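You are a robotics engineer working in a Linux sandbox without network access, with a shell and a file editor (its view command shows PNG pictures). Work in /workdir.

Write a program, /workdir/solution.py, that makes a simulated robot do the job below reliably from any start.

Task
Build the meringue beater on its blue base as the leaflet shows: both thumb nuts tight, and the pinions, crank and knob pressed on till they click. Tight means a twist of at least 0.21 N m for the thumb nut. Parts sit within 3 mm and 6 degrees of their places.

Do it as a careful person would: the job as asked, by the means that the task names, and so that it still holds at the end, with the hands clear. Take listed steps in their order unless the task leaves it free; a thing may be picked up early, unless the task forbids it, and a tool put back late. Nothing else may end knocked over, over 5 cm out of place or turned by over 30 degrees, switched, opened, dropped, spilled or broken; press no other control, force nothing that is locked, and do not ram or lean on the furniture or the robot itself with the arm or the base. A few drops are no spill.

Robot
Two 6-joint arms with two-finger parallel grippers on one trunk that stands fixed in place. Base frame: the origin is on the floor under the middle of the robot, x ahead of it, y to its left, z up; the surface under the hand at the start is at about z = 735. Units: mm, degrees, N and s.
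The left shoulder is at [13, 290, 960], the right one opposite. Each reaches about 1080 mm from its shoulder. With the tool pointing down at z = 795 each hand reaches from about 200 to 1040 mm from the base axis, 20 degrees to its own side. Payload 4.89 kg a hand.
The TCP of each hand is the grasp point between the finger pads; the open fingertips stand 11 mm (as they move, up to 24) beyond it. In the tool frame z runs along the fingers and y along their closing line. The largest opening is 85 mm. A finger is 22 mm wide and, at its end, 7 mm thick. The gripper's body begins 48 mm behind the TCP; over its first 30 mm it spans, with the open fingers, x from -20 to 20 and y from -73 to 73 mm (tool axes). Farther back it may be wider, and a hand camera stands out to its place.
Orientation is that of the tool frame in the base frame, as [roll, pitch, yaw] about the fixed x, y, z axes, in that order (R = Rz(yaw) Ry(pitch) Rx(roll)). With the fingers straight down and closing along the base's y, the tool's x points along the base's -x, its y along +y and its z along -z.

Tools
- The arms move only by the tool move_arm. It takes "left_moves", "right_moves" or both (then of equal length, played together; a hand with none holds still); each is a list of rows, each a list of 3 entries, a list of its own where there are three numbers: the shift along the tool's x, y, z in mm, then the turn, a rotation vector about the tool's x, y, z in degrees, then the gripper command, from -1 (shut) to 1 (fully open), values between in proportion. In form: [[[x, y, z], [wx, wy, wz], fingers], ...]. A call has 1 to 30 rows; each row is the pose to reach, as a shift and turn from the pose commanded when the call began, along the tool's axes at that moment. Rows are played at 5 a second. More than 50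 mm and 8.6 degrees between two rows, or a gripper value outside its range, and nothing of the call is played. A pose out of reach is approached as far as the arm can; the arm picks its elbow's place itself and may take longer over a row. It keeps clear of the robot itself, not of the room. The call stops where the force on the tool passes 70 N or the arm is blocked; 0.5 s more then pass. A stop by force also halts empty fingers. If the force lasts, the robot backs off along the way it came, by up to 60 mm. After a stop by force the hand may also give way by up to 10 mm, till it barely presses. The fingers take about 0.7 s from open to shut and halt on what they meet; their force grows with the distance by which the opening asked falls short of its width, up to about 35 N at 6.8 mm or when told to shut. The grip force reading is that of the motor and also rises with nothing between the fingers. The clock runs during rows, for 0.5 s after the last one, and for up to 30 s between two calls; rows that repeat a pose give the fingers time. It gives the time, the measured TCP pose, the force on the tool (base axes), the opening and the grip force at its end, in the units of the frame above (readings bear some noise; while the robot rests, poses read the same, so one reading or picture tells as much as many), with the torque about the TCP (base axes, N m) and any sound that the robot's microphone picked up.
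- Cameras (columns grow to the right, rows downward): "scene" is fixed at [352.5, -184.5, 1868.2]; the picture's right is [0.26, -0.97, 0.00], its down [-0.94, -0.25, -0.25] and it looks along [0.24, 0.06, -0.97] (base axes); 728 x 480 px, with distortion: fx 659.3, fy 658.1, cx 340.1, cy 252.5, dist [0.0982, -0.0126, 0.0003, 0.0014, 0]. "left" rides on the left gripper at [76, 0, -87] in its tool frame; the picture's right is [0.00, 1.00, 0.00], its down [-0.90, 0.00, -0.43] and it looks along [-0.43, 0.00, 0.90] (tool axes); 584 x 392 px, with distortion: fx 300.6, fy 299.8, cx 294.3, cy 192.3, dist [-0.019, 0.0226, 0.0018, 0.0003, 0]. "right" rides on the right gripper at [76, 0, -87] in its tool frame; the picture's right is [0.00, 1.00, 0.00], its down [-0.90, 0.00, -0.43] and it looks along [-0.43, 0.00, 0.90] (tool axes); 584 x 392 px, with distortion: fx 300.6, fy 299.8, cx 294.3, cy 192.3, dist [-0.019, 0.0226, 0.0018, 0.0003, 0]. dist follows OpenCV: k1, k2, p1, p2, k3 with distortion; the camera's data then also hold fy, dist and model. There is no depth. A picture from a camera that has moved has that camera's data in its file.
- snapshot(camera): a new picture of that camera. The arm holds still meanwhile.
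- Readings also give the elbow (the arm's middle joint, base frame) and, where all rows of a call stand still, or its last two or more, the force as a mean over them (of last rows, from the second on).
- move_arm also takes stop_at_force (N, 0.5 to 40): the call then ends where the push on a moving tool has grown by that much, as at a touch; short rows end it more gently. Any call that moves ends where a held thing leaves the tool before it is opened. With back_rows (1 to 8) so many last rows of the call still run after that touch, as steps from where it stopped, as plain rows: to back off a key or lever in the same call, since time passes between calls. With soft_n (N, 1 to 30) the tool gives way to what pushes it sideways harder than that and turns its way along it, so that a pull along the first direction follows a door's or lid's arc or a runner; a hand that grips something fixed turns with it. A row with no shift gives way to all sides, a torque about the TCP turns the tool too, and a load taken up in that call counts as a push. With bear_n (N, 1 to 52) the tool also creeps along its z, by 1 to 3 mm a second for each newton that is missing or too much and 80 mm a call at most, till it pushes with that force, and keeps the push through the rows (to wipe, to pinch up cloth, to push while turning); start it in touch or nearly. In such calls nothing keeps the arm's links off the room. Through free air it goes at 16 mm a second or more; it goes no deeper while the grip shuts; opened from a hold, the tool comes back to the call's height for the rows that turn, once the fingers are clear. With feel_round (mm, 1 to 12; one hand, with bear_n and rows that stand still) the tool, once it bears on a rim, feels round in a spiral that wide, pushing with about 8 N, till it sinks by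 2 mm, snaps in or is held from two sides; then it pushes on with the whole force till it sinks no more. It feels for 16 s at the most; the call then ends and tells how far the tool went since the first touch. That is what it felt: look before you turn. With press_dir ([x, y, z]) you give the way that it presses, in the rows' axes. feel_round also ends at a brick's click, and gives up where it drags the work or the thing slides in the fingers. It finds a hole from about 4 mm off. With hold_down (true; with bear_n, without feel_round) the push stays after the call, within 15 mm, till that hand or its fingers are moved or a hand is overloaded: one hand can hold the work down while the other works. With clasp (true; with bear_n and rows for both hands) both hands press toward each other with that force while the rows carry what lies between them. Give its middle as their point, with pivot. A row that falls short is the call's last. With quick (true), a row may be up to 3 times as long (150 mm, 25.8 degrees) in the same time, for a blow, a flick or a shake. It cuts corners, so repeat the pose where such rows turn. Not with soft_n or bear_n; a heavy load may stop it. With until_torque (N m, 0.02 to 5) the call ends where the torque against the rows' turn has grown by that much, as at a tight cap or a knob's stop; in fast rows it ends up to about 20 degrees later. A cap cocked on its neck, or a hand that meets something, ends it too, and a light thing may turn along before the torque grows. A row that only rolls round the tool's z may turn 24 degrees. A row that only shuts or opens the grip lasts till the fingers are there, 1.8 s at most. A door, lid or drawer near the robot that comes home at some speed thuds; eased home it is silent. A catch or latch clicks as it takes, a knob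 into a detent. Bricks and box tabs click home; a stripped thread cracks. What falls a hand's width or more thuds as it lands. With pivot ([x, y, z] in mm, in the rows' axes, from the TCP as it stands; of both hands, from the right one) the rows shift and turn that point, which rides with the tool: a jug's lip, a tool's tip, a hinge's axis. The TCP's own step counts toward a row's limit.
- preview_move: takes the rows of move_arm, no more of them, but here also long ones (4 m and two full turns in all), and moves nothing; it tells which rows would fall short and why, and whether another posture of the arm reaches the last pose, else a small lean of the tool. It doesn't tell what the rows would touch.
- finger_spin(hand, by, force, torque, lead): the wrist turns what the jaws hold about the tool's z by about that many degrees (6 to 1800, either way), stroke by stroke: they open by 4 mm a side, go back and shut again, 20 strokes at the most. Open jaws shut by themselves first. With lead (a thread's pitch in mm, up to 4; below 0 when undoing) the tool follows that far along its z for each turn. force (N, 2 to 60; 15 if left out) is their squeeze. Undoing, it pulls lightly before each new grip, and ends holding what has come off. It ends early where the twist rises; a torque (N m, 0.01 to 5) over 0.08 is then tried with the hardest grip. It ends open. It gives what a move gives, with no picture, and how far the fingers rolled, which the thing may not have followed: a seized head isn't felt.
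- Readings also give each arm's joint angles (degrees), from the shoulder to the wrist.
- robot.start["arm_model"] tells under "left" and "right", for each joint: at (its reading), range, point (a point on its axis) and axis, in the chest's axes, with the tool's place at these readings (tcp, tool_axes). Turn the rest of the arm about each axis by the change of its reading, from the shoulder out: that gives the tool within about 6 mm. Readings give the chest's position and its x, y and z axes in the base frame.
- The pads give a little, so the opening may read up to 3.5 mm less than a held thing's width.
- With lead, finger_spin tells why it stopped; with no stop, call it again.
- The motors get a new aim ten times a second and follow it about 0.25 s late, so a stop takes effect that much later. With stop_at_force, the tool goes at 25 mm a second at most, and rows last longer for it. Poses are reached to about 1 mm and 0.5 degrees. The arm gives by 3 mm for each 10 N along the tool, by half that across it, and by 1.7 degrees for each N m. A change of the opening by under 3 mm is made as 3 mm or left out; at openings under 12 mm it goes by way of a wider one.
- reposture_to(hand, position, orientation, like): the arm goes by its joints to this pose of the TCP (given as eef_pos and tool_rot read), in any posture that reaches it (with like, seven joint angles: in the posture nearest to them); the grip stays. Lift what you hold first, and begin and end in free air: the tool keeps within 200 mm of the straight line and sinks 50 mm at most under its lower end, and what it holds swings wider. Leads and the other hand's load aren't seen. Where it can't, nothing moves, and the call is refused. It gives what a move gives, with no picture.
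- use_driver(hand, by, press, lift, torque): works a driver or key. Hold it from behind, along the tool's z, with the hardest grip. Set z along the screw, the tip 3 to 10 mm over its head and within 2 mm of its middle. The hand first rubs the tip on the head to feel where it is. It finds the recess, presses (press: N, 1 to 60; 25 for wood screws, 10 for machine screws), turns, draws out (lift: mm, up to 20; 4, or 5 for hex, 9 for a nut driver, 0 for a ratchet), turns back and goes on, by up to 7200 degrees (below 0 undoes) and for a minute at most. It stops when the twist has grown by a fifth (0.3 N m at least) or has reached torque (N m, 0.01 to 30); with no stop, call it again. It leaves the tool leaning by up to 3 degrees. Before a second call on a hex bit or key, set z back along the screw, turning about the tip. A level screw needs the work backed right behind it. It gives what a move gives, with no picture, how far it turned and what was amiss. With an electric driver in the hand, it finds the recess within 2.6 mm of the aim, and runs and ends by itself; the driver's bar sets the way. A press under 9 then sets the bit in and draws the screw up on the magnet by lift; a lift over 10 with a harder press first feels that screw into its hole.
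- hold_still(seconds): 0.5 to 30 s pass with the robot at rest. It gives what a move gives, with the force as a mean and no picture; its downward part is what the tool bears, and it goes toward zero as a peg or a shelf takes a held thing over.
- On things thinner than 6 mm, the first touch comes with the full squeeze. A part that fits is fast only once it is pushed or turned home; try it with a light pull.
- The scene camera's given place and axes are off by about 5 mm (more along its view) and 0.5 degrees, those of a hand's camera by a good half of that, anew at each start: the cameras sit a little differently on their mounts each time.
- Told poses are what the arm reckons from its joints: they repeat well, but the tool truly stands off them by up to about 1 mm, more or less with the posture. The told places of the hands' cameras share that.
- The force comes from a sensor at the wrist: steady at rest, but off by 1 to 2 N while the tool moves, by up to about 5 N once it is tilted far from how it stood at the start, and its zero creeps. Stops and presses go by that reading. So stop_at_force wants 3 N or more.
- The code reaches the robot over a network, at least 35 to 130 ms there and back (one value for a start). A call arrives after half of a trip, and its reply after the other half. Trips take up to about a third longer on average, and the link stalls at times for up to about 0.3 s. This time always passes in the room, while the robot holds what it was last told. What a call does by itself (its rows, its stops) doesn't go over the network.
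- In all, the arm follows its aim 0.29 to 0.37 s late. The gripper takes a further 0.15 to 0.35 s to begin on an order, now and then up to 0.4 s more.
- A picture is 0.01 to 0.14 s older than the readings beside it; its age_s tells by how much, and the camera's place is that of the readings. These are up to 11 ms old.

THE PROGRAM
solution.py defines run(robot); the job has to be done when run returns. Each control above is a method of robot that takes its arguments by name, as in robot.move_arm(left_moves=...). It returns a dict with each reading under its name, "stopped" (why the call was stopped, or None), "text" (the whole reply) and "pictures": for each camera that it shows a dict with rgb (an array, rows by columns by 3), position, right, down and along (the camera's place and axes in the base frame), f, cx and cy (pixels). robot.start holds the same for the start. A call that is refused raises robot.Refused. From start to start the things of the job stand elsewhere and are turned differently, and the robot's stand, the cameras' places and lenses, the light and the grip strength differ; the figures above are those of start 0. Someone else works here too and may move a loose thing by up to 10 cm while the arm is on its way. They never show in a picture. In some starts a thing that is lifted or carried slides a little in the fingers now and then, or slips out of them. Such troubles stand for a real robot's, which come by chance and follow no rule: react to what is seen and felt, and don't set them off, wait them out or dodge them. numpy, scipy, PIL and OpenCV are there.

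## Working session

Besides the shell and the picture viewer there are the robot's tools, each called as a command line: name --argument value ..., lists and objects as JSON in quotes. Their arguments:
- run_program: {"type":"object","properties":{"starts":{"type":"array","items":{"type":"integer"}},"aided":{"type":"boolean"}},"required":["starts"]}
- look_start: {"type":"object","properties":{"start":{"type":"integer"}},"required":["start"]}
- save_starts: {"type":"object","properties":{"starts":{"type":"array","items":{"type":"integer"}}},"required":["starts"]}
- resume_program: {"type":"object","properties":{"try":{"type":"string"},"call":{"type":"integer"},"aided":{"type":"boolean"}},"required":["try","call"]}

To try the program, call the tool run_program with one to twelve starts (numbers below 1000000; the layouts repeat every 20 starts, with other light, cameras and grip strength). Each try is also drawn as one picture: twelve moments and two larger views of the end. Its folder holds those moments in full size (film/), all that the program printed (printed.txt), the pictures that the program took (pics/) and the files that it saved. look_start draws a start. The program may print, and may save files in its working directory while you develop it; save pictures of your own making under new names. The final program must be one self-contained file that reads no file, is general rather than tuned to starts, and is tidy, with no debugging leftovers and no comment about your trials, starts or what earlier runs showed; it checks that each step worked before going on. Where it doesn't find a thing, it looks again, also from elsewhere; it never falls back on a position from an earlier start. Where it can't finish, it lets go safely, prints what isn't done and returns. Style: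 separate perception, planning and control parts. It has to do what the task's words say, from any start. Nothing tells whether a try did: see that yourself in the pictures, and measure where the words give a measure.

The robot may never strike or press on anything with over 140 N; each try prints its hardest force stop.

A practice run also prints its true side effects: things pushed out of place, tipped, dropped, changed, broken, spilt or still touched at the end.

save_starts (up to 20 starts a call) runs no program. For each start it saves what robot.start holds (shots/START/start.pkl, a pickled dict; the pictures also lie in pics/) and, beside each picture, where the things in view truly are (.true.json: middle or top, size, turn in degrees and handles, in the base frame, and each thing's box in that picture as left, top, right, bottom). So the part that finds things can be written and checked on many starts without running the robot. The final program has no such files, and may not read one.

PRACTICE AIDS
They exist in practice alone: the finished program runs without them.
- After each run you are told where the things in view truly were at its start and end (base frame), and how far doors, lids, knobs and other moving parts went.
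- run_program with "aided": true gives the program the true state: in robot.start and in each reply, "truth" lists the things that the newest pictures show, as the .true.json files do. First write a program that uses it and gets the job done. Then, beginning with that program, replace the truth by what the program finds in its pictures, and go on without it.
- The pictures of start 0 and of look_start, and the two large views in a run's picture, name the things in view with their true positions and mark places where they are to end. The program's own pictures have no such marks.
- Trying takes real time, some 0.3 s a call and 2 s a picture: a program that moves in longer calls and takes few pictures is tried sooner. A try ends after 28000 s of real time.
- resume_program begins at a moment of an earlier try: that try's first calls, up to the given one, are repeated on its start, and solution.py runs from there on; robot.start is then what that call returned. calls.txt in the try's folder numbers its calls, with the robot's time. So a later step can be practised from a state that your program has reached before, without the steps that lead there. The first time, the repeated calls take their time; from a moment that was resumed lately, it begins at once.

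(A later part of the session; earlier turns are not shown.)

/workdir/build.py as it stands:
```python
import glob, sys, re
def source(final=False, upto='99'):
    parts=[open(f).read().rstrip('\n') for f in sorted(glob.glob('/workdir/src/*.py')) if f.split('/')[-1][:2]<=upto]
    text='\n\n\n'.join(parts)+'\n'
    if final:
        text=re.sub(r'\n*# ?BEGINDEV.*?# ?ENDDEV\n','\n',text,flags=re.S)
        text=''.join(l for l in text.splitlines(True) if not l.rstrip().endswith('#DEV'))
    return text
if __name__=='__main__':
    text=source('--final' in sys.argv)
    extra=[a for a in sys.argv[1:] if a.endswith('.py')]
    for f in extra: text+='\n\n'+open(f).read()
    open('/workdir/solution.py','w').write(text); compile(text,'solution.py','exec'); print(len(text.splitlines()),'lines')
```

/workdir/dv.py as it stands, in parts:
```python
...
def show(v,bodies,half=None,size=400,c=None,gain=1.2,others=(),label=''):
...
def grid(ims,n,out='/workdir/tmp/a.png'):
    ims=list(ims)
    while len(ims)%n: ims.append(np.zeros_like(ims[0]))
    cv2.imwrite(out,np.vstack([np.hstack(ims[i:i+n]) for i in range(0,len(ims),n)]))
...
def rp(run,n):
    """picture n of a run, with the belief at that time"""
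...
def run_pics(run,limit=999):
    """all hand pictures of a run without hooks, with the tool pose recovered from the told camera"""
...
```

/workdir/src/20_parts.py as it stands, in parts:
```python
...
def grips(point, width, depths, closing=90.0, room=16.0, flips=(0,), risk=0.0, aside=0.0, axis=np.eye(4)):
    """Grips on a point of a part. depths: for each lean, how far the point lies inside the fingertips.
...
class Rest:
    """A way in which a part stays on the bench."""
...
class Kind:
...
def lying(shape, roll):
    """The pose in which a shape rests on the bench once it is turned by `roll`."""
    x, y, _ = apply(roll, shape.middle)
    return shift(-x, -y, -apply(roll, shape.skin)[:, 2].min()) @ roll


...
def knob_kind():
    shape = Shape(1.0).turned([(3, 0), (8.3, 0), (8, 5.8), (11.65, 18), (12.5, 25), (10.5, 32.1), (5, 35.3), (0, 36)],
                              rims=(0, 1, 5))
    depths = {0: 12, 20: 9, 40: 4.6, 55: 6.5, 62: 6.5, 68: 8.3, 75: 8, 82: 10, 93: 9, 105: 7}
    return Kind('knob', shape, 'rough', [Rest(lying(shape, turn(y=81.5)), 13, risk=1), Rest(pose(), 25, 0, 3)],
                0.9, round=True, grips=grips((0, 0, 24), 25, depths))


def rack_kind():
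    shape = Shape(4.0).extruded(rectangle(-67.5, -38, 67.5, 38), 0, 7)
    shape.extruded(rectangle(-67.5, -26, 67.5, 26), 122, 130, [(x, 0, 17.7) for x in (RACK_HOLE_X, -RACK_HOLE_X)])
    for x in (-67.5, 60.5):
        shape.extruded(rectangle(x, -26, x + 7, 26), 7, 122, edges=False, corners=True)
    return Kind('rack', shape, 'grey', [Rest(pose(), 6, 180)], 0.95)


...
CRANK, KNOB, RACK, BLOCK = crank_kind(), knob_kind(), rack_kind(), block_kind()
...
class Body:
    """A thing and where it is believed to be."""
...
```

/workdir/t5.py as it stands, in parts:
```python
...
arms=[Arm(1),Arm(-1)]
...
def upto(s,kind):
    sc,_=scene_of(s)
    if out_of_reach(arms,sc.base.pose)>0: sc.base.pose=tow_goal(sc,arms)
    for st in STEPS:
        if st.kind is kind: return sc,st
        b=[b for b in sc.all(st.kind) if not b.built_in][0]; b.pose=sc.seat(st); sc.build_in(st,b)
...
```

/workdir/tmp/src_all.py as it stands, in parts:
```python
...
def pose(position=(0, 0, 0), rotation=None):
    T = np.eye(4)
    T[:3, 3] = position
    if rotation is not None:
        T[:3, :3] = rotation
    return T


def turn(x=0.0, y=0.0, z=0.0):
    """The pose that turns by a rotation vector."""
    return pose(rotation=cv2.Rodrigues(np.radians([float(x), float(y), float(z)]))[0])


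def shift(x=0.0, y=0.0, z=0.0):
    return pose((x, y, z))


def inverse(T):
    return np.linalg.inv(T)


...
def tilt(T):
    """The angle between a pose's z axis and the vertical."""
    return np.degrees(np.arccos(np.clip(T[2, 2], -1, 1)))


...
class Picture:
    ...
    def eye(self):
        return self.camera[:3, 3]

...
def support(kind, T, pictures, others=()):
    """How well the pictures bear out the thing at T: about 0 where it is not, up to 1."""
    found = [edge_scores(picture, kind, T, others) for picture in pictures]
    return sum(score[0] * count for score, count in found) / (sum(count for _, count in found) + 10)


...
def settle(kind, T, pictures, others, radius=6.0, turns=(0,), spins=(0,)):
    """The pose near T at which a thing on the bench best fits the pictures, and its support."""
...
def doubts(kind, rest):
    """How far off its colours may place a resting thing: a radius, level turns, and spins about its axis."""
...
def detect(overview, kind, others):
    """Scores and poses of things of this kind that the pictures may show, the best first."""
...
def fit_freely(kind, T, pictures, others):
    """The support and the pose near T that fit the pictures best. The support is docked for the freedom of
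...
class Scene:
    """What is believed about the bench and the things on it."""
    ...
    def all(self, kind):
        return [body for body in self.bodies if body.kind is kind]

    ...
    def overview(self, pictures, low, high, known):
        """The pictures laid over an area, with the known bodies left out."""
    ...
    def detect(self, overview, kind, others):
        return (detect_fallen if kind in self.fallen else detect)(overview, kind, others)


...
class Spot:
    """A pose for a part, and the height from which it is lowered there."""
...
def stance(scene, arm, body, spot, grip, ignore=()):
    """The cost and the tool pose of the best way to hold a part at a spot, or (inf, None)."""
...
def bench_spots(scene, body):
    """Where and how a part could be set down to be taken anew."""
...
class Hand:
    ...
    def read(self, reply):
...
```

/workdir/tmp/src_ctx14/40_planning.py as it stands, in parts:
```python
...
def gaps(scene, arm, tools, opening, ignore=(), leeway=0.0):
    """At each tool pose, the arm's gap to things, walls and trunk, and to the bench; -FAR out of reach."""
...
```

```bash
cd /workdir && cat topple.py; echo ------; cat t5.py; echo ------; sed -n '/^def candidates/,$p' src/35_survey.py | head -130
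```

```text
def _build(j):
    j.persist(j.take_stock); sc=j.scene; b=sc.all(JAR)[0]; g45=[g for g in JAR.turning]
    want=int(abs(b.middle[1]))%2
    opts=[]
    for place in free_places(sc,b):
        for a in ((300,330,30,60) if want else (90,120,240,270)):
            spot=Spot(shift(*place)@turn(z=a)@JAR.tumbles[0].pose)
            for arm in j.arms:
                for g in g45: opts.append(Move(stance(sc,arm,b,spot,g)[0]+stance(sc,arm,b,Spot(b.pose),g)[0],b,arm,g,None,spot))
    m=cheapest(opts)
    try: j.carry(m)
    except Trouble: j.recover()
    log('LAID',_pz(b.pose)); sc.fallen.add(JAR); sc.forget(b)
    j.persist(j.fit_part, STEPS[0]); j.done.append(STEPS[0])
Job.build=_build
------
from p1 import *
arms=[Arm(1),Arm(-1)]
import random
def upto(s,kind):
    sc,_=scene_of(s)
    if out_of_reach(arms,sc.base.pose)>0: sc.base.pose=tow_goal(sc,arms)
    for st in STEPS:
        if st.kind is kind: return sc,st
        b=[b for b in sc.all(st.kind) if not b.built_in][0]; b.pose=sc.seat(st); sc.build_in(st,b)
def chain(sc,st,b):
    out=''
    for k in range(5):
        seat=Spot(sc.seat(st),st.rise,seat=True)
        m=next_move(sc,arms,b,seat)
        if m is None: return out+' NONE'
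        out+=f" {'LR'[m.arm.side<0]}{m.grip.lean}c{m.cost:.0f}"+('>seat' if m.spot.seat else f'>t{tilt(m.spot.pose):.0f}')
        if m.spot.seat: return out
        c,place=stance(sc,m.arm,b,m.spot,m.grip)
        b.pose=place@m.grip.held if m.spot.settled is None else m.spot.settled
    return out+' LOOP'
if __name__=='__main__':
  kind=KINDS[sys.argv[1]]
  for s in map(int,sys.argv[2:]):
    rng=random.Random(s)
    for rest in kind.rests[1:]+kind.tumbles:
        sc,st=upto(s,kind); sc.fallen={kind}; b=[b for b in sc.all(kind) if b.loose][0]; t=time.time()
        for _ in range(200):
            p=(rng.uniform(400,850),rng.uniform(-350,350),735); T=shift(*p)@turn(z=rng.uniform(0,360))@rest.pose
            if min(o.distance(apply(T,kind.shape.skin)).min() for o in sc.others(b))>8: break
        b.pose=T
        print(s,kind.name,f't{tilt(rest.pose):.0f} at {p[0]:.0f},{p[1]:.0f} gap {min(o.distance(apply(T,kind.shape.skin)).min() for o in sc.others(b)):.0f}',chain(sc,st,b),f'{time.time()-t:.0f}s',flush=True)
------
def candidates(overview, kind, rest, count):
    """Poses at which the colours suggest a thing that rests in the given way, with their scores."""
    plane, _ = overview.plane(kind.colour, rest.level, rest.backdrop)
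    weights = stencil(kind, rest)
    middle = (len(weights) - 1) / 2
    step = np.clip(np.degrees(3.5 / middle), 4, 20)
    turns = np.arange(0, rest.period, step) if rest.period > 60 else [0]
    best, angle = np.full((2, *plane.shape), -1, np.float32), np.zeros((2, *plane.shape))
    for degrees in turns:
        turned = cv2.warpAffine(weights, cv2.getRotationMatrix2D((middle, middle), -degrees, 1), weights.shape)
        score, half = cv2.filter2D(plane, -1, turned, borderType=cv2.BORDER_REPLICATE), int(degrees >= 180)
        angle[half][score > best[half]] = degrees
        best[half] = np.maximum(best[half], score)
    found, apart = [], max(9, int(middle / 2.5))
    for _ in range(count):
        half, row, column = np.unravel_index(best.argmax(), best.shape)
        T = shift(*overview.point(row, column), BENCH_Z) @ turn(z=angle[half, row, column]) @ rest.pose
        found.append((float(best.max()), T))
        best[half, max(row - apart, 0):row + apart + 1, max(column - apart, 0):column + apart + 1] = -1
    return found


def nearest_pictures(pictures, body, others, count=3):
    """The pictures that show most of a body."""
    skin = apply(body.pose, body.kind.shape.skin[::len(body.kind.shape.skin) // 40 + 1])
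    worth = np.array([picture.visible(skin, others).mean() / norm(picture.eye - body.middle) for picture in pictures])
    return [pictures[i] for i in np.argsort(-worth)[:count] if worth[i] > 0.25 * worth.max()]


def resting_freedom(kind, T):
    """How far a thing that rests on the bench may be off a pose. A lying whisk may be propped up."""
    return np.array([4, 4, 1, 3, 3, 6] if kind is WHISK and tilt(T) > 20 else [4, 4, 0.15, 0.1, 0.1, 6])


def settle(kind, T, pictures, others, radius=6.0, turns=(0,), spins=(0,)):
    """The pose near T at which a thing on the bench best fits the pictures, and its support."""
    fits = []
    for guess in search(kind, T, pictures, others, radius, turns, spins, keep=2):
        fitted = fit([Body(kind, guess)], pictures, resting_freedom(kind, T), others) @ guess
        fits.append((support(kind, fitted, pictures, others), fitted))
    return max(fits, key=lambda result: result[0])


def overlaps(body, others):
    """Whether a body would lie in another one, not just on it, or under the leaning leaflet."""
    body = Body(body.kind, shift(z=2.5) @ body.pose)
    for other in others:
        if other.kind is LEAFLET and other.distance(body.middle + np.outer(np.arange(0, 270, 10), UP)).min() < 14:
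            return True
        for a, b in ((body, other), (other, body)):
            if (b.distance(apply(a.pose, a.kind.shape.skin), 0) < 0.5).mean() > 0.12:
                return True
    return False


def doubts(kind, rest):
    """How far off its colours may place a resting thing: a radius, level turns, and spins about its axis."""
    if kind.colour == 'rough':
        return 10, np.arange(0, rest.period or 1, 20), (0,)
    if rest.period <= 60:
        return 6, np.arange(0, rest.period or 1, 4), (0,)
    if kind is GEAR:
        return 8, np.arange(-40, 41, 8), np.arange(0, 60, 4)
    if kind in (PINION, NUT):
        return 6, np.arange(0, 360, 15), np.arange(0, kind.rests[0].period or 1, 8)
    span = np.degrees(16 / (len(stencil(kind, rest)) * CELL))
    return 6, np.linspace(-span, span, 5), (0,)


def detect(overview, kind, others):
    """Scores and poses of things of this kind that the pictures may show, the best first."""
    rough = [(score, T, rest) for rest in kind.rests for score, T in candidates(overview, kind, rest, 6)]
    rough = sorted((item for item in rough if not overlaps(Body(kind, item[1]), others)), key=lambda item: -item[0])
    found = []
    for score, T, rest in rough[:8]:
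        pictures = nearest_pictures(overview.pictures, Body(kind, T), others)
        if not pictures or score < 0.5 * rough[0][0] and sum(total > kind.sure for total, _ in found) >= kind.count:
            continue
        backing, T = settle(kind, T, pictures, others, *doubts(kind, rest))
        found.append((score + backing, T))
    return sorted(found, key=lambda item: -item[0])


def front_evidence(base, pictures, others):
    """Above zero where the white FRONT label shows on the base's -y side, below zero on the other."""
    x, y = (grid.ravel() for grid in np.meshgrid(np.arange(-36, 36.1, 1.5), np.arange(58, 62.6, 1.5)))
    evidence = 0.0
    for side in (-1, 1):
        points, contrasts = apply(base.pose, np.c_[x, side * y, np.full(len(x), 15.0)]), []
        for picture in pictures:
            seen = picture.visible(points, [base] + others)
            red = np.log(picture.sample(picture.image, picture.project(points)[None])[0, :, 0] + 6)
            text, plain = red[seen & (np.abs(x) < 14)], red[seen & (np.abs(x) > 21)]
            if min(len(text), len(plain)) > 30:
                contrasts.append(text.mean() - np.median(plain))
        evidence -= side * (np.median(contrasts) - 0.12 if contrasts else 0)
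    return evidence
```

```bash
cd /workdir && cat hooks.py | head -90; cat fc.py | head -60
```

```text
# ---- dev instrumentation (appended by build.py; never in the final file)
import pickle, time as _time, os, traceback
np.set_printoptions(precision=1,suppress=True,linewidth=200)
_log=open('log.txt','w'); _S={'t':0,'n':0,'job':None}
def log(*a): print(f"{_S['t']:6.1f}",*a,file=_log,flush=True)
def _wrap(owner,name,after=None,before=None):
    f=getattr(owner,name) if owner else globals()[name]
    def g(*a,**k):
        c=before(*a,**k) if before else None
        r=f(*a,**k)
        if after: after(r,c,*a,**k)
        return r
    setattr(owner,name,g) if owner else globals().__setitem__(name,g)
def _pz(T): return f"{T[:3,3]-(0,0,735)} h{heading(T):.1f} t{tilt(T):.1f}"
def _read(r,c,h,reply):
    _S['t']=reply['time']; h.reply=reply
    hp=[l for l in reply.get('text','').split('\n') if 'hardest press' in l]
    if hp and hp!=_S.get('hp'): _S['hp']=hp; log('   ARMPRESS',hp[0],h.name,h.tool[:3,3]); print('ARMPRESS',hp[0])
    if reply.get('heard'): log('   HEARD',reply['heard'])
    s=reply.get('stopped')
    if s and 'changed by as much' not in s: log('   STOP',s[:160],reply.get('stops so far',''))
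    if s and h.load and h.load.kind is BASE: log('   tow stop',h.tool[:3,3],h.force,h.width)
    if 'fingers rolled' in reply: log('   spun',reply['fingers rolled'],reply.get('strokes'),h.tool[:3,3],rotation_vector(h.tool@turn(y=180)))
_wrap(Hand,'read',_read)
def _st(h): return f"{h.name[0]} {h.tool[:3,3]} w{h.width} F{h.force}"+(f" load {_pz(h.load.pose)}" if h.load else '')
_wrap(Hand,'feel',lambda r,c,h,*a,**k: (h.stopped or r>2) and log(f'   touch short {r:.1f}' if h.stopped else f'   FELL SHORT {r:.1f}',_st(h)))
_wrap(Hand,'bear',lambda r,c,h,f,*a,**k: log(f'   bear {f} {k}',_st(h),h.reply['text'].split('\n')[-1][:150] if 'feel_round' in k else ''))
_wrap(Hand,'play',lambda r,c,h,poses,**k: not k and len(poses)>6 and h.off(poses[-1])>3 and log('   OFF',(poses[-1]-h.tool)[:3,3],h.tool[:3,3],len(poses),h.reply['text'][:160].replace('\n','|')))
_wrap(Hand,'take',lambda r,c,h,b,g: log(f'  took {b.kind.name} lean {g.lean}',_st(h)))
_wrap(Hand,'let_go',before=lambda h: log('  let go',_st(h)))
_wrap(Hand,'calibrate',lambda r,c,h,p: log('mount',h.name,h.mount[:3,3],round(h.mount_quality,2)))
def _shoot(h):
    r=h.robot.snapshot(camera=h.name); d=r['pictures'][h.name]; p=Picture(d,h.tool,h.mount,h.width); p.n=_S['n']; _S['n']+=1
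    sc=_S['job'].scene; _S['truth']=r.get('truth')
    pickle.dump({'png':cv2.imencode('.png',d['rgb'])[1],'data':{k:v for k,v in d.items() if k!='rgb'},'tool':h.tool,'mount':h.mount,'width':h.width,'hand':h.name,'t':_S['t'],'truth':r.get('truth'),
      'bodies':[(b.kind.name,b.pose,b.built_in) for b in sc.bodies],'built':{k:sc.bodies.index(b) for k,b in sc.built.items()},'bench':(sc.bench.low,sc.bench.high),'load':sc.bodies.index(h.load) if h.load else None,'held':h.held},open(f'p{p.n:03d}.pkl','wb'))
    _S['last']=p.n; return p
Hand.shoot=_shoot
def _P(): return f"p{_S['last']}"
_wrap(Scene,'detect',lambda r,c,sc,o,k,others: log(f'   {_P()} detect',k.name,' '.join(f'{s:.2f}/{support(k,T,nearest_pictures(o.pictures,Body(k,T),others),others):.2f}@{Body(k,T).middle[0]:.0f},{Body(k,T).middle[1]:.0f}t{tilt(T):.0f}' for s,T in r[:3])))
_wrap(None,'refit_loose',lambda r,c,sc,b,*a: log(f'   {_P()} refit',None if r is None else f'{apply(r,b.middle)-b.middle} {rotation_vector(r)}',_pz(b.pose)))
_wrap(None,'seen_in_hand',lambda r,c,p,k,held,pt: norm((r-held)[:3,3])>.01 and log(f'   {_P()} in hand',apply(r,pt)-apply(held,pt),rotation_vector(r@inverse(held)),f'sup {support(k,p.tool@r,[p]):.2f}'))
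_wrap(None,'track_beater',lambda r,c,sc,p,*a: r or log(f'   {_P()} TRACK FAILED',_pz(sc.base.pose)))
_wrap(None,'find_seat',lambda r,c,sc,st,p: log(f'   {_P()} seat',r,(sc.seat(st)-c)[:3,3],'base',_pz(sc.base.pose),('host '+_pz(inverse(sc.base.pose@shift(z=-735))@sc.built[st.host].pose)) if st.host else ''),before=lambda sc,st,p: sc.seat(st))
_wrap(None,'find_beater',lambda r,c,sc,p: log(f'   {_P()} FIND BEATER',r,_pz(sc.base.pose)))
def _seated(r,c,sc,st,p):
    b=sc.built[st.name]; log(f'  {_P()} seated',st.name,bool(r),(b.pose-sc.seat(st))[:3,3],f'tilt {tilt(b.pose):.1f} yaw {wrap(heading(b.pose)-heading(sc.base.pose)):.1f} sup {support(b.kind,b.pose,p,sc.others(b)):.2f} col {colour_share(b.kind,b.pose,p,sc.others(b)):.2f}',_tr(b))
_wrap(None,'shows_built',_seated)
def _tr(b):
    t=[t for t in _S.get('truth') or [] if b.kind.name in t['name']]
    if not t: return ''
    t=min(t,key=lambda t:norm(b.middle-t['centre'])); return f"| true z {t['centre'][2]:.0f} tilt {t['tilt']}"
_wrap(Job,'set_in_anew',before=lambda j,s: log('ANEW',s.name))
_wrap(None,'front_evidence',lambda r,c,*a: log('front',round(r,2)))
_wrap(None,'plan_tow',lambda r,c,sc,arms,goal: log('TOW',round(out_of_reach(arms,sc.base.pose),1),r and ((r.spot.pose-sc.base.pose)[:3,3],r.grip.point)))
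_wrap(Job,'__init__',lambda r,c,j,robot: _S.update(job=j))
_wrap(Job,'carry',before=lambda j,m,*a: log(f"CARRY {m.body.kind.name} {'LR'[m.arm.side<0]} lean {m.grip.lean} cost {m.cost:.0f} from {m.body.middle[:2]} to",'seat' if m.spot.seat else _pz(m.spot.pose)))
_wrap(Job,'press',before=lambda j,s: log('PRESS',s.name))
_wrap(Job,'screw',before=lambda j,s: log('SCREW',s.name))
_wrap(Job,'recover',before=lambda j: log('recover'))
_wrap(Trouble,'__init__',before=lambda e,m: log('TROUBLE',m))
_run=run
def run(robot):
    t=_time.process_time()
    try: _run(robot)
    except Exception: log(traceback.format_exc()); print(traceback.format_exc()[-700:])
    print(f"sim {_S['t']:.0f}s cpu {_time.process_time()-t:.0f}s pics {_S['n']}"); log('END')
_wrap(Job,'locate',lambda r,c,j,b,*a: b.kind in j.scene.fallen and log('  located',b.kind.name,_pz(b.pose),_tr(b)))
_wrap(Hand,'set_jaws',lambda r,c,h,o: o==0 and not h.load and h.width>1 and log('   shut',h.width))
_wrap(Job,'drag',before=lambda j,m: log('DRAG',(m.spot.pose-m.body.pose)[:3,3]))
_wrap(Hand,'twist',lambda r,c,h,d: log('TWIST',round(d,1),_st(h)))
_wrap(Job,'bed_in',before=lambda j,s: log('BED',s.name))
_wrap(Job,'crank_angle',lambda r,c,j,*a: log('ANGLE',round(r,1),[(t['name'][-5:],t['yaw'],t['tilt']) for t in _S.get('truth') or [] if t['name'][-5:] in ('crank',' base')]))
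_wrap(Job,'leave',before=lambda j,h: log('LEAVE',_st(h)))
"""fallen cases: (run, last picture, kind) with truth"""
from dv import *
import re,sys
NAMES={'seal':'jar seal','deck':'gear deck','whisk':'beater whisk','gear':'red drive gear','bridge':'gear bridge','pinion':'brass pinion','nut':'thumb nut','crank':'beater crank','knob':'wooden crank knob','jar':'beater jar'}
def cases(kind,runs='02[0-9]'):
    """consecutive picture pairs, from close by, that show a part which has come to lie somewhere new"""
    out=[]
    for d in sorted(glob.glob(f'runs/{runs}_*')):
        if 'DROP' not in open(d+'/log.txt').read(): continue
        ns=sorted({int(m[1]) for m in re.finditer(r'p(\d+) detect '+kind.name,open(d+'/log.txt').read())})
        first=[t['centre'] for n in range(6) for t in pickle.load(open(f'{d}/p{n:03d}.pkl','rb'))['truth'] if t['name']==NAMES[kind.name]]
        for n in ns[1:]:
            R=[pickle.load(open(f'{d}/p{k:03d}.pkl','rb')) for k in (n-1,n)]
            for t in R[1]['truth']:
                if t['name']==NAMES[kind.name] and not (t['tilt']<3 and t['centre'][2]>825) and all(norm(np.subtract(t['centre'],c))>8 for c in first) and any(u['centre']==t['centre'] for u in R[0]['truth']):
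                    if all(abs(r['tool'][2,3]-1060)>1 and norm((r['tool']@r['mount'])[:3,3]-t['centre'])<320 for r in R): out.append((d[5:],n,np.array(t['centre']),t['tilt']))
    return out
def setup(kind,run,n,c):
    V=[rp(run,k) for k in (n-1,n)]; sc=V[-1].scene; sc.fallen={kind}
    tr={tuple(t['centre']) for v in V for t in v.truth if t['name']==NAMES[kind.name] and norm(np.subtract(t['centre'],c))>5}
    others=[o for o in sc.bodies if o.kind is not kind]+[next((o for o in sc.bodies if o.kind is kind and norm(o.middle-t)<9),None) or Body(kind,shift(*(np.array(t)-kind.shape.middle))) for t in tr]
    return V,sc,others
if __name__=='__main__':
    kind=KINDS[sys.argv[1]]; ims=[]; bad=0; C=[c for c in cases(kind) if '-a' in sys.argv or c[3]>3]
    for run,n,c,tl in C:
        V,sc,others=setup(kind,run,n,c); t=time.time()
        r=sc.detect(sc.overview(V,c[:2]-130,c[:2]+130,others),kind,others)
        ok=r and norm(Body(kind,r[0][1]).middle-c)<2.5 and abs(tilt(r[0][1])-tl)<8 and r[0][0]>.88*kind.sure; bad+=not ok
        if not ok or '-v' in sys.argv:
            print(run[-3:],n,f'd{norm(V[0].eye-c):.0f} t{tl} z{c[2]-735:.0f}','|',' ; '.join(f'{s:.2f}/{support(kind,T,V,others):.2f}/{likeness(kind,T,V,others):.2f} e{norm(Body(kind,T).middle-c):.0f} t{tilt(T):.0f}' for s,T in r[:2]),f'{time.time()-t:.0f}s',flush=True)
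        if not ok and r: ims+=[show(v,[Body(kind,r[0][1])],kind.shape.size*.6,size=220,c=c,label=run[-3:]) for v in V]
    print(kind.name,'bad',bad,'of',len(C))
    if ims: grid(ims[:24],6,f'tmp/f_{kind.name}.png')
```

```bash
cd /workdir && python3 - <<'E'
import re
p='src/20_parts.py'; s=open(p).read()
old="""                0.9, round=True, grips=grips((0, 0, 24), 25, depths))"""
new="""                0.9, round=True, grips=grips((0, 0, 24), 25, depths),
                tumbles=[Rest(lying(shape, turn(y=180)), 20, 0)], turning=grips((0, 0, 23), 25, {130: 4.5}))"""
assert old in s; open(p,'w').write(s.replace(old,new))
E
grep -h "refit" -B3 runs/0[34]*/log.txt >/dev/null; grep -n "detect knob [0-9./]*@[-0-9,]*t0\b" runs/0[234]*/log.txt | cut -c1-130 | head -20
cat > c3.py <<'E'
from dv import *
V={v.n:v for v in run_pics('044_start337')}
ims=[]
for ns in ((606,608),(610,612),(614,616),(618,620),(688,690),(692,694),(757,759),(761,763),(828,830),(832,834),(592,594),(866,868),(563,565)):
    P=[V[n] for n in ns]; sc=Scene(); sc.fallen={KNOB}
    v=P[0]; a=v.camera[:3,2]; c=v.eye+a*(745-v.eye[2])/a[2]; t=time.time()
    r=sc.detect(sc.overview(P,c[:2]-130,c[:2]+130,[]),KNOB,[])
    print(ns,' ; '.join(f'{s:.2f}/{support(KNOB,T,P,[]):.2f}@{Body(KNOB,T).middle} t{tilt(T):.0f}' for s,T in r[:2]),f'{time.time()-t:.0f}s')
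    T=r[0][1]; m=Body(KNOB,T).middle
    print('      ',[round(settle(KNOB,shift(*m[:2],735)@rest.pose,P,[],*doubts(KNOB,rest))[0],2) for rest in KNOB.rests+KNOB.tumbles])
    ims+=[show(v,[Body(KNOB,T)],28,size=200) for v in P]
grid(ims[:24],6)
E
python3 c3.py 2>&1 | head -c 4000
```

```text
runs/028_start215/log.txt:224:1463.1    p116 detect knob 1.22/0.64@500,-140t0 0.77/0.21@501,-141t82 0.75/0.20@502,-140t82
runs/032_start235/log.txt:227:1430.6    p114 detect knob 1.15/0.58@500,-140t0 0.75/0.20@497,-137t82 0.74/0.19@501,-141t82
runs/032_start248/log.txt:247:1559.7    p132 detect knob 0.93/0.33@523,-158t0
runs/032_start248/log.txt:249:1573.5    p134 detect knob 0.88/0.29@527,-155t0 0.39/0.06@565,-187t0 0.36/0.05@440,-194t81
runs/042_start311/log.txt:24: 118.8    p15 detect knob 0.38/0.10@261,-228t0 0.36/0.11@265,-224t82 0.35/0.14@246,-205t82
runs/042_start315/log.txt:277:1770.0    p147 detect knob 1.19/0.60@500,-139t0 0.78/0.22@501,-139t82 0.77/0.22@501,-139t82
(606, 608) 0.82/0.50@[ 469.   -180.77  752.78] t179 1s
       [np.float64(0.26), np.float64(0.24), np.float64(0.49)]
(610, 612) 0.75/0.26@[ 469.   -173.56  753.  ] t0 1s
       [np.float64(0.28), np.float64(0.32), np.float64(0.58)]
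(614, 616) 1.18/0.54@[ 469.04 -180.6   753.12] t180 ; 0.60/0.21@[ 635.3  -237.95  746.52] t81 1s
       [np.float64(0.21), np.float64(0.3), np.float64(0.54)]
(618, 620) 1.23/0.56@[ 469.04 -180.51  753.05] t180 ; 0.54/0.36@[ 635.65 -214.74  751.34] t108 2s
       [np.float64(0.21), np.float64(0.33), np.float64(0.56)]
(688, 690) 1.14/0.49@[419.06 -60.47 753.06] t180 ; 0.62/0.18@[ 579.74 -191.26  746.52] t81 1s
       [np.float64(0.2), np.float64(0.3), np.float64(0.49)]
(692, 694) 1.15/0.49@[419.23 -60.57 753.07] t180 ; 0.54/0.12@[ 571.52 -191.    746.53] t82 1s
       [np.float64(0.2), np.float64(0.33), np.float64(0.49)]
(757, 759) 1.11/0.49@[421.   -59.75 753.04] t180 ; 0.57/0.16@[ 579.38 -191.06  746.53] t81 1s
       [np.float64(0.2), np.float64(0.33), np.float64(0.49)]
(761, 763) 1.15/0.51@[420.89 -59.9  753.06] t180 ; 0.64/0.21@[ 578.39 -191.2   746.52] t81 1s
       [np.float64(0.2), np.float64(0.33), np.float64(0.51)]
(828, 830) 1.16/0.51@[420.82 -59.62 753.05] t180 ; 0.59/0.18@[ 579.56 -191.44  746.52] t81 1s
       [np.float64(0.2), np.float64(0.33), np.float64(0.51)]
(832, 834) 1.15/0.49@[420.95 -59.9  753.05] t180 ; 0.62/0.18@[ 550.08 -188.73  753.  ] t180 1s
       [np.float64(0.2), np.float64(0.33), np.float64(0.49)]
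(592, 594) 1.09/0.52@[423.32 -59.13 746.78] t82 ; 0.62/0.15@[ 572.38 -191.97  746.53] t81 1s
       [np.float64(0.52), np.float64(0.23), np.float64(0.17)]
(866, 868) 1.27/0.55@[529.02 -72.76 746.54] t81 ; 0.74/0.45@[ 644.77 -212.84  755.73] t40 2s
       [np.float64(0.55), np.float64(0.15), np.float64(0.14)]
(563, 565) 1.04/0.35@[630.19 315.67 746.56] t81 ; 0.61/0.16@[714.59 248.75 746.49] t81 2s
       [np.float64(0.35), np.float64(0.17), np.float64(0.11)]
```

View /workdir/tmp/a.png

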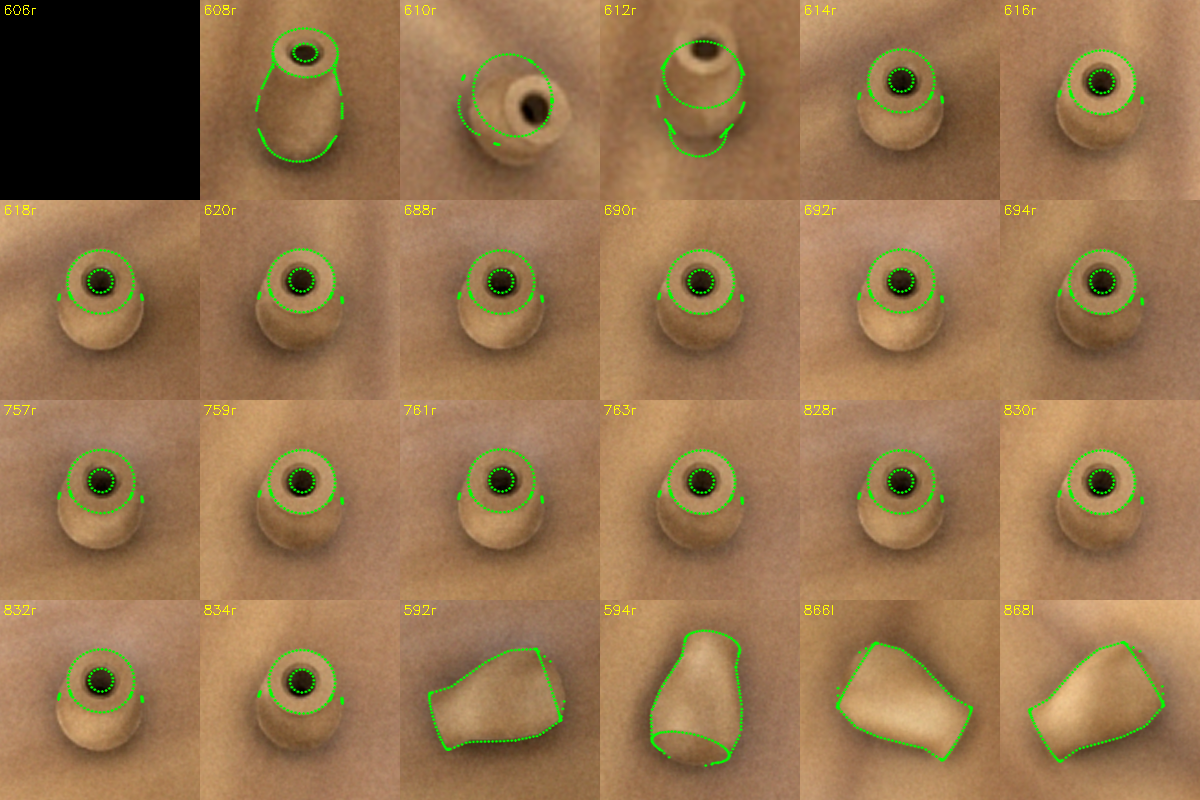

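```bash
cd /workdir && cat > c4.py <<'E'
from dv import *
ims=[]
for run,n,c in (('028_start215',116,(500,-140)),('032_start235',114,(500,-140)),('032_start248',132,(523,-158)),('032_start248',134,(523,-158)),('042_start315',147,(500,-139))):
    P=[rp(run,k) for k in (n-1,n)]; sc=P[-1].scene; sc.fallen={KNOB}; c=np.array(c,float); O=[b for b in sc.bodies if b.kind is not KNOB]
    r=sc.detect(sc.overview(P,c[:2]-130,c[:2]+130,O),KNOB,O)
    print(run,n,' ; '.join(f'{s:.2f}/{support(KNOB,T,P,[]):.2f}@{Body(KNOB,T).middle} t{tilt(T):.0f}' for s,T in r[:2]))
    T=r[0][1]; m=Body(KNOB,T).middle
    print('      ',[float(round(settle(KNOB,shift(*m[:2],735)@rest.pose,P,[],*doubts(KNOB,rest))[0],2)) for rest in KNOB.rests+KNOB.tumbles])
    ims+=[show(v,[Body(KNOB,T)],28,size=200) for v in P]
V={v.n:v for v in run_pics('044_start337')}
P=[V[610],V[612]]; sc=Scene(); sc.fallen={KNOB}
for c in ((469,-180),(423,-100),(500,-250)):
    c=np.array(c,float); r=sc.detect(sc.overview(P,c[:2]-130,c[:2]+130,[]),KNOB,[])
    print(c,' ; '.join(f'{s:.2f}/{support(KNOB,T,P,[]):.2f}@{Body(KNOB,T).middle} t{tilt(T):.0f}' for s,T in r[:2]))
grid(ims,5)
E
python3 c4.py 2>&1 | head -c 3000; (python3 t5.py knob 0 1 2 3 4 & python3 t5.py knob 5 6 7 8 9 & python3 t5.py knob 11 13 14 17 18 & wait) 2>&1 | grep t180 | head -c 3000
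```

```text
028_start215 116 1.21/0.64@[ 500.37 -140.13  753.03] t0
       [0.2, 0.64, 0.2]
032_start235 114 1.17/0.58@[ 500.17 -139.51  753.05] t0
       [0.2, 0.58, 0.19]
032_start248 132 1.09/0.40@[ 521.57 -157.11  753.  ] t180 ; 0.51/0.15@[ 456.16 -194.84  746.52] t81
       [0.35, 0.27, 0.4]
032_start248 134 1.01/0.38@[ 520.19 -155.88  752.96] t180 ; 0.42/0.06@[ 564.92 -188.48  753.  ] t0
       [0.22, 0.28, 0.38]
042_start315 147 1.19/0.60@[ 500.39 -138.91  753.12] t0
       [0.21, 0.6, 0.19]
[ 469. -180.] 1.14/0.58@[ 469.22 -180.    752.99] t180 ; 0.61/0.15@[ 574.8  -202.51  746.53] t81
[ 423. -100.] 1.14/0.58@[ 469.22 -180.    752.99] t180 ; 0.56/0.19@[ 291.83 -159.92  753.  ] t0
[ 500. -250.] 1.15/0.58@[ 469.23 -180.    752.99] t180 ; 0.62/0.11@[ 565.31 -205.21  753.01] t180
5 knob t180 at 824,168 gap 8  NONE 1s
11 knob t180 at 610,5 gap 166  NONE 16s
0 knob t180 at 517,8 gap 85  NONE 20s
6 knob t180 at 612,182 gap 131  NONE 18s
13 knob t180 at 466,-192 gap 185  NONE 16s
1 knob t180 at 515,-3 gap 174  NONE 16s
7 knob t180 at 433,25 gap 234  NONE 16s
14 knob t180 at 823,-160 gap 41  NONE 19s
2 knob t180 at 701,-134 gap 33  NONE 17s
8 knob t180 at 607,-33 gap 137  NONE 18s
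17 knob t180 at 530,186 gap 160  NONE 17s
3 knob t180 at 672,88 gap 26  NONE 18s
9 knob t180 at 790,-345 gap 46  NONE 17s
18 knob t180 at 489,-7 gap 244  NONE 12s
4 knob t180 at 470,-303 gap 56  NONE 11s
```

View /workdir/tmp/a.png

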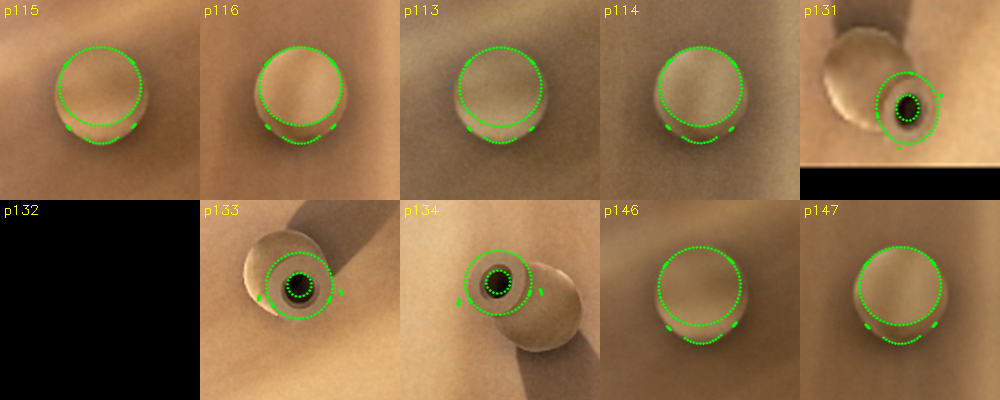

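```bash
cd /workdir && sed -n 240,275p runs/032_start248/log.txt | cut -c1-170; cat > c5.py <<'E'
from t5 import *
sc,st=upto(0,KNOB); sc.fallen={KNOB}; b=sc.all(KNOB)[0]; b.pose=shift(517,8,735)@KNOB.tumbles[0].pose
for g in KNOB.turning:
    print([stance(sc,a,b,Spot(b.pose),g)[0] for a in arms])
    print([round(float(stance(sc,arms[0],b,s,g)[0]),1) for s in bench_spots(sc,b)])
    T=b.pose@inverse(g.held); print(tilt(T),[gaps(sc,arms[0],T[None],w,[b]) for w in (g.width,g.opening)])
P=[rp('032_start248',k) for k in (133,134)]
for t in range(135,181,5):
    rest=Rest(lying(KNOB.shape,turn(y=t)),20)
    s,T=settle(KNOB,shift(524,-156,735)@rest.pose,P,[],*doubts(KNOB,rest)); print(t,round(s,2),T[:3,3],fit_freely(KNOB,T,P,[])[0],tilt(fit_freely(KNOB,T,P,[])[1]),Body(KNOB,fit_freely(KNOB,T,P,[])[1]).middle,Body(KNOB,T).middle)
E
python3 c5.py 2>&1 | head -c 3000; sed -n '/^def gaps(/,/^def distrust/p' src/40_planning.py
```

```text
1513.0    p124 detect knob 0.45/0.14@628,-175t81 0.43/0.13@753,-178t81 0.23/0.04@668,-178t82
1525.8    p126 detect knob 0.45/0.12@581,-187t81
1525.8    p126 detect knob 0.25/0.13@627,-179t81 0.24/0.09@698,-175t0 0.21/0.03@751,-174t0
1525.8 TROUBLE the knob is not where it was
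1525.8 recover
1545.9 mount left [ 72.7  -1.1 -82.7] 0.95
1559.7 mount right [ 70.7  -2.2 -83.2] 0.97
1559.7    p132 detect knob 0.93/0.33@523,-158t0
1559.7 CARRY knob R lean 0 cost 5 from [ 523.4 -157.9] to seat
1573.5    p134 detect knob 0.88/0.29@527,-155t0 0.39/0.06@565,-187t0 0.36/0.05@440,-194t81
1573.5   located knob [ 526.9 -155.4   -0. ] h-0.0 t0.0 
1580.7    p135 refit [ 0.1  0.  -0. ] [-0.   0.  -0.1] [ 526.9 -155.4   -0. ] h-0.0 t0.0
1587.6    shut 23.9
1587.6   took knob lean 0 r [ 527.2 -155.3  771.4] w23.9 F[-0.2 -0.5  2.2] load [ 526.9 -155.4   -0. ] h-0.1 t0.0
1596.2    p136 in hand [0.2 0.2 6.4] [  0.  -20.4   0. ] sup 0.39
1596.2 TROUBLE the knob has swung in the fingers
1596.2 recover
1602.9    HEARD thud
1602.9    STOP stopped in row 13 (right hand): the held thing left the tool; the commanded pose is now the measured one 
1602.9 TROUBLE the knob slipped out of the fingers
1602.9 recover
1602.9   let go r [608.6 -10.5 867.5] w0.0 F[-0.5 -0.9  0.2] load [612.1  -6.   91.3] h-85.0 t8.2
1613.8    p138 detect knob 1.31/0.62@607,26t82 0.36/0.17@749,-12t28 0.33/0.05@750,-99t0
1613.8   located knob [623.   17.8   9.2] h153.8 t81.5 
1613.8 CARRY knob L lean 40 cost 11 from [607.1  25.7] to seat
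1640.9    p140 seat True [0.2 1.2 0. ] base [820.8 -95.1  -0. ] h-92.1 t0.1 host [  0.5  19.6 175.7] h-0.5 t0.2
1652.7    p142 detect knob 1.26/0.59@606,26t81 0.23/0.06@596,143t0
1652.7   located knob [622.5  18.6   8.9] h154.4 t81.5 
1659.5    p143 refit [0. 0. 0.] [ 0.   0.  -0.1] [622.5  18.6   8.9] h154.4 t81.5
1666.5    shut 24.5
1666.5   took knob lean 40 l [589.5  34.5 762.4] w24.5 F[-1.  -2.5 -1.3] load [622.5  18.6   8.9] h154.3 t81.4
1672.0    STOP stopped in row 8 (left hand): the held thing left the tool; the commanded pose is now the measured one 
1672.0 TROUBLE the knob slipped out of the fingers
1672.0 recover
1672.0   let go l [601.7 -23.8 819.7] w0.0 F[-0.5 -2.8 -1.7] load [632.5 -34.2  59.6] h-125.0 t66.7
1684.1    p145 detect knob 1.34/0.60@577,-45t81 0.58/0.28@589,-66t82 0.28/0.10@757,-42t2
[np.float64(3.553106972729643), np.float64(3.5876033590085106)]
[inf, inf, inf, inf, inf, inf, inf, inf, inf, inf, inf, inf, inf, inf, inf]
130.0 [(array([-42.74]), array([1.68])), (array([-42.74]), array([2.69]))]
[inf, inf]
[4.6, 4.2, inf, 3.4, inf, 4.0, 4.7, 4.6, 4.0, inf, inf, inf, inf, 3.6, inf]
130.0 [(array([60.]), array([-3.06])), (array([60.]), array([-3.06]))]
135 0.26 [ 533.25 -174.12  765.16] 0.06773630742270886 136.8890384906171 [ 531.21 -161.47  754.7 ] [ 531.57 -161.5   752.43]
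140 0.33 [ 520.66 -155.33  766.31] 0.26784954560947366 148.6165956599663 [ 528.84 -157.06  754.41] [ 531.88 -158.18  752.52]
145 0.41 [ 520.11 -155.59  767.32] 0.35960587693137597 152.24279208244016 [ 527.88 -156.5   753.92] [ 530.05 -158.38  752.58]
150 0.51 [ 519.18 -155.37  768.11] 0.3594922702088463 152.27646736979383 [ 527.88 -156.5   753.91] [ 528.14 -156.16  752.52]
155 0.5 [ 519.49 -155.59  769.09] 0.3598143877397297 152.30272471905894 [ 527.88 -156.51  753.95] [ 527.04 -156.55  752.78]
160 0.46 [ 519.35 -155.66  769.82] 0.3603672330992878 152.3253324707954 [ 527.88 -156.5   753.94] [ 525.43 -156.65  752.91]
165 0.37 [ 518.94 -155.56  770.37] 0.3583223581869421 152.3342579717655 [ 527.87 -156.51  753.96] [ 523.59 -155.37  752.98]
170 0.36 [ 518.81 -155.46  770.64] 0.3583076384359774 152.37104090096318 [ 527.87 -156.51  753.96] [ 521.94 -155.37  752.91]
175 0.37 [ 518.79 -155.45  770.9 ] 0.15802800162016456 171.1319459914044 [ 521.91 -156.48  751.16] [ 520.36 -155.42  752.97]
180 0.34 [ 518.84 -155.45  771.02] 0.20175660365411296 171.42908213791316 [ 521.78 -155.76  751.94] [ 518.84 -155.45  753.02]
def gaps(scene, arm, tools, opening, ignore=(), leeway=0.0):
    """At each tool pose, the arm's gap to things, walls and trunk, and to the bench; -FAR out of reach."""
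    q = arm.coordinates(tools)
    ok = arm.reaches(q, leeway)
    things, bench = np.full(len(q), -FAR), np.full(len(q), -FAR)
    if ok.any():
        balls = hand_balls(round(opening))
        points = np.concatenate([spread(tools[ok], balls), arm.balls(q[ok])], 1)
        radii = np.r_[balls[:, 3], arm.RADII]
        to_trunk = norm(np.maximum(np.where((0, 1, 0), np.abs(points), points) - TRUNK, 0))
        things[ok] = np.minimum(gaps_to([b for b in scene.bodies if b not in ignore], points, radii),
                                (np.minimum(scene.bench.to_walls(points), to_trunk) - radii).min(1))
        bench[ok] = (points[..., 2] - radii).min(1) - scene.floor
    return things, bench


def distrust(scene, tools):
```

```bash
cd /workdir && python3 - <<'E'
p='src/20_parts.py'; s=open(p).read()
old=s[s.index("    return Kind('knob'"):s.index("def rack_kind")]
new="""    hole_up = [Rest(lying(shape, turn(y=180)), 20, 0), Rest(lying(shape, turn(y=152)), 20)]
    return Kind('knob', shape, 'rough', [Rest(lying(shape, turn(y=81.5)), 13, risk=1), Rest(pose(), 25, 0, 3)],
                0.9, round=True, grips=grips((0, 0, 24), 25, depths),
                tumbles=hole_up, turning=grips((0, 0, 23), 25, {125: 4.8}))


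"""
open(p,'w').write(s.replace(old,new))
E
python3 c4.py 2>&1 | head -c 3000; python3 c3.py 2>&1 | sed 's/np.float64//g' | cut -c1-110 | head -c 3000; (python3 t5.py knob 0 1 2 3 4 & python3 t5.py knob 5 6 7 8 9 & python3 t5.py knob 11 13 14 17 18 & wait) 2>&1 | grep "knob t1" | head -c 3000
```

```text
028_start215 116 1.25/0.64@[ 500.37 -140.13  753.03] t0
       [0.2, 0.64, 0.2, 0.23]
032_start235 114 1.20/0.58@[ 500.17 -139.51  753.05] t0
       [0.2, 0.58, 0.19, 0.22]
032_start248 132 1.19/0.49@[ 528.48 -157.44  752.64] t152 ; 0.52/0.15@[ 456.16 -194.84  746.52] t81
       [0.35, 0.33, 0.42, 0.49]
032_start248 134 1.19/0.56@[ 527.97 -156.22  752.71] t152 ; 0.42/0.06@[ 564.92 -188.48  753.  ] t0
       [0.22, 0.29, 0.38, 0.56]
042_start315 147 1.22/0.60@[ 500.39 -138.91  753.12] t0
       [0.21, 0.6, 0.19, 0.23]
[ 469. -180.] 1.14/0.58@[ 469.22 -180.    752.99] t180 ; 0.63/0.17@[ 575.16 -200.34  752.62] t152
[ 423. -100.] 1.14/0.58@[ 469.22 -180.    752.99] t180 ; 0.56/0.19@[ 291.83 -159.92  753.  ] t0
[ 500. -250.] 1.15/0.58@[ 469.23 -180.    752.99] t180 ; 0.67/0.17@[ 575.29 -199.78  752.61] t152
(606, 608) 0.84/0.32@[ 469.57 -175.6   752.62] t152 1s
       [(0.26), (0.24), (0.49), (0.32)]
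(610, 612) 0.87/0.58@[ 469.28 -180.38  752.75] t179 1s
       [(0.28), (0.31), (0.58), (0.56)]
(614, 616) 1.20/0.54@[ 469.04 -180.6   753.12] t180 ; 0.62/0.21@[ 635.3  -237.95  746.52] t81 2s
       [(0.21), (0.3), (0.54), (0.36)]
(618, 620) 1.25/0.56@[ 469.04 -180.51  753.05] t180 ; 0.69/0.21@[ 636.55 -245.47  752.62] t152 2s
       [(0.21), (0.33), (0.56), (0.36)]
(688, 690) 1.16/0.49@[419.06 -60.47 753.06] t180 ; 0.64/0.18@[ 579.74 -191.26  746.52] t81 2s
       [(0.2), (0.3), (0.49), (0.33)]
(692, 694) 1.16/0.49@[419.23 -60.57 753.07] t180 ; 0.59/0.14@[ 550.9  -187.72  752.62] t152 2s
       [(0.2), (0.33), (0.49), (0.34)]
(757, 759) 1.13/0.49@[421.   -59.75 753.04] t180 ; 0.59/0.16@[ 579.38 -191.06  746.53] t81 2s
       [(0.2), (0.33), (0.49), (0.35)]
(761, 763) 1.17/0.51@[420.89 -59.9  753.06] t180 ; 0.66/0.21@[ 578.39 -191.2   746.52] t81 2s
       [(0.2), (0.33), (0.51), (0.36)]
(828, 830) 1.18/0.51@[420.82 -59.62 753.05] t180 ; 0.59/0.18@[ 579.56 -191.44  746.52] t81 2s
       [(0.2), (0.33), (0.51), (0.37)]
(832, 834) 1.17/0.49@[420.95 -59.9  753.05] t180 ; 0.63/0.18@[ 550.08 -188.73  753.  ] t180 2s
       [(0.2), (0.33), (0.49), (0.34)]
(592, 594) 1.09/0.52@[423.32 -59.13 746.78] t82 ; 0.62/0.15@[ 572.38 -191.97  746.53] t81 2s
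       [(0.52), (0.23), (0.17), (0.27)]
(866, 868) 1.27/0.55@[529.02 -72.76 746.54] t81 ; 0.74/0.45@[ 644.77 -212.84  755.73] t40 2s
       [(0.55), (0.15), (0.14), (0.22)]
(563, 565) 1.04/0.35@[630.19 315.67 746.56] t81 ; 0.61/0.16@[714.59 248.75 746.49] t81 2s
       [(0.35), (0.17), (0.11), (0.16)]
5 knob t180 at 824,168 gap 8  NONE 1s
0 knob t180 at 517,8 gap 85  L125c25>t82 R40c10>seat 22s
5 knob t152 at 413,-24 gap 306  L125c24>t82 R40c10>seat 19s
11 knob t180 at 610,5 gap 166  L125c25>t82 L40c11>seat 32s
0 knob t152 at 527,179 gap 118  R125c23>t82 L40c10>seat 22s
6 knob t180 at 612,182 gap 131  L125c25>t82 R40c10>seat 23s
11 knob t152 at 483,8 gap 292  R125c23>t82 L40c11>seat 23s
1 knob t180 at 515,-3 gap 174  L125c25>t82 R40c10>seat 20s
6 knob t152 at 762,-164 gap 11  R125c27>t82 L40c10>seat 21s
13 knob t180 at 466,-192 gap 185  L125c25>t82 R40c10>seat 23s
1 knob t152 at 693,202 gap 92  L125c25>t82 R40c10>seat 20s
7 knob t180 at 433,25 gap 234  L125c25>t82 R40c10>seat 21s
13 knob t152 at 459,22 gap 239  L125c23>t82 R40c10>seat 24s
2 knob t180 at 701,-134 gap 33  R125c26>t82 L40c11>seat 20s
7 knob t152 at 426,5 gap 228  L125c24>t82 R40c10>seat 24s
2 knob t152 at 673,57 gap 69  L125c24>t82 R40c10>seat 22s
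14 knob t180 at 823,-160 gap 41  R125c26>t82 L40c10>seat 26s
14 knob t152 at 730,111 gap 62  NONE 2s
8 knob t180 at 607,-33 gap 137  L125c25>t82 R40c10>seat 21s
3 knob t180 at 672,88 gap 26  L125c27>t82 R40c10>seat 24s
8 knob t152 at 487,231 gap 297  L125c24>t82 R40c10>seat 22s
17 knob t180 at 530,186 gap 160  L125c25>t82 R40c10>seat 24s
3 knob t152 at 406,236 gap 230  L125c23>t82 R40c10>seat 19s
9 knob t180 at 790,-345 gap 46  R125c27>t82 L40c10>seat 20s
17 knob t152 at 573,172 gap 124  L125c23>t82 R40c10>seat 22s
4 knob t180 at 470,-303 gap 56  R125c26>t82 L40c11>seat 27s
9 knob t152 at 804,-293 gap 58  R125c24>t82 L40c11>seat 23s
18 knob t180 at 489,-7 gap 244  L125c25>t82 R40c11>seat 21s
4 knob t152 at 813,210 gap 26  NONE 17s
18 knob t152 at 616,-29 gap 136  L125c24>t82 R40c11>seat 15s
```

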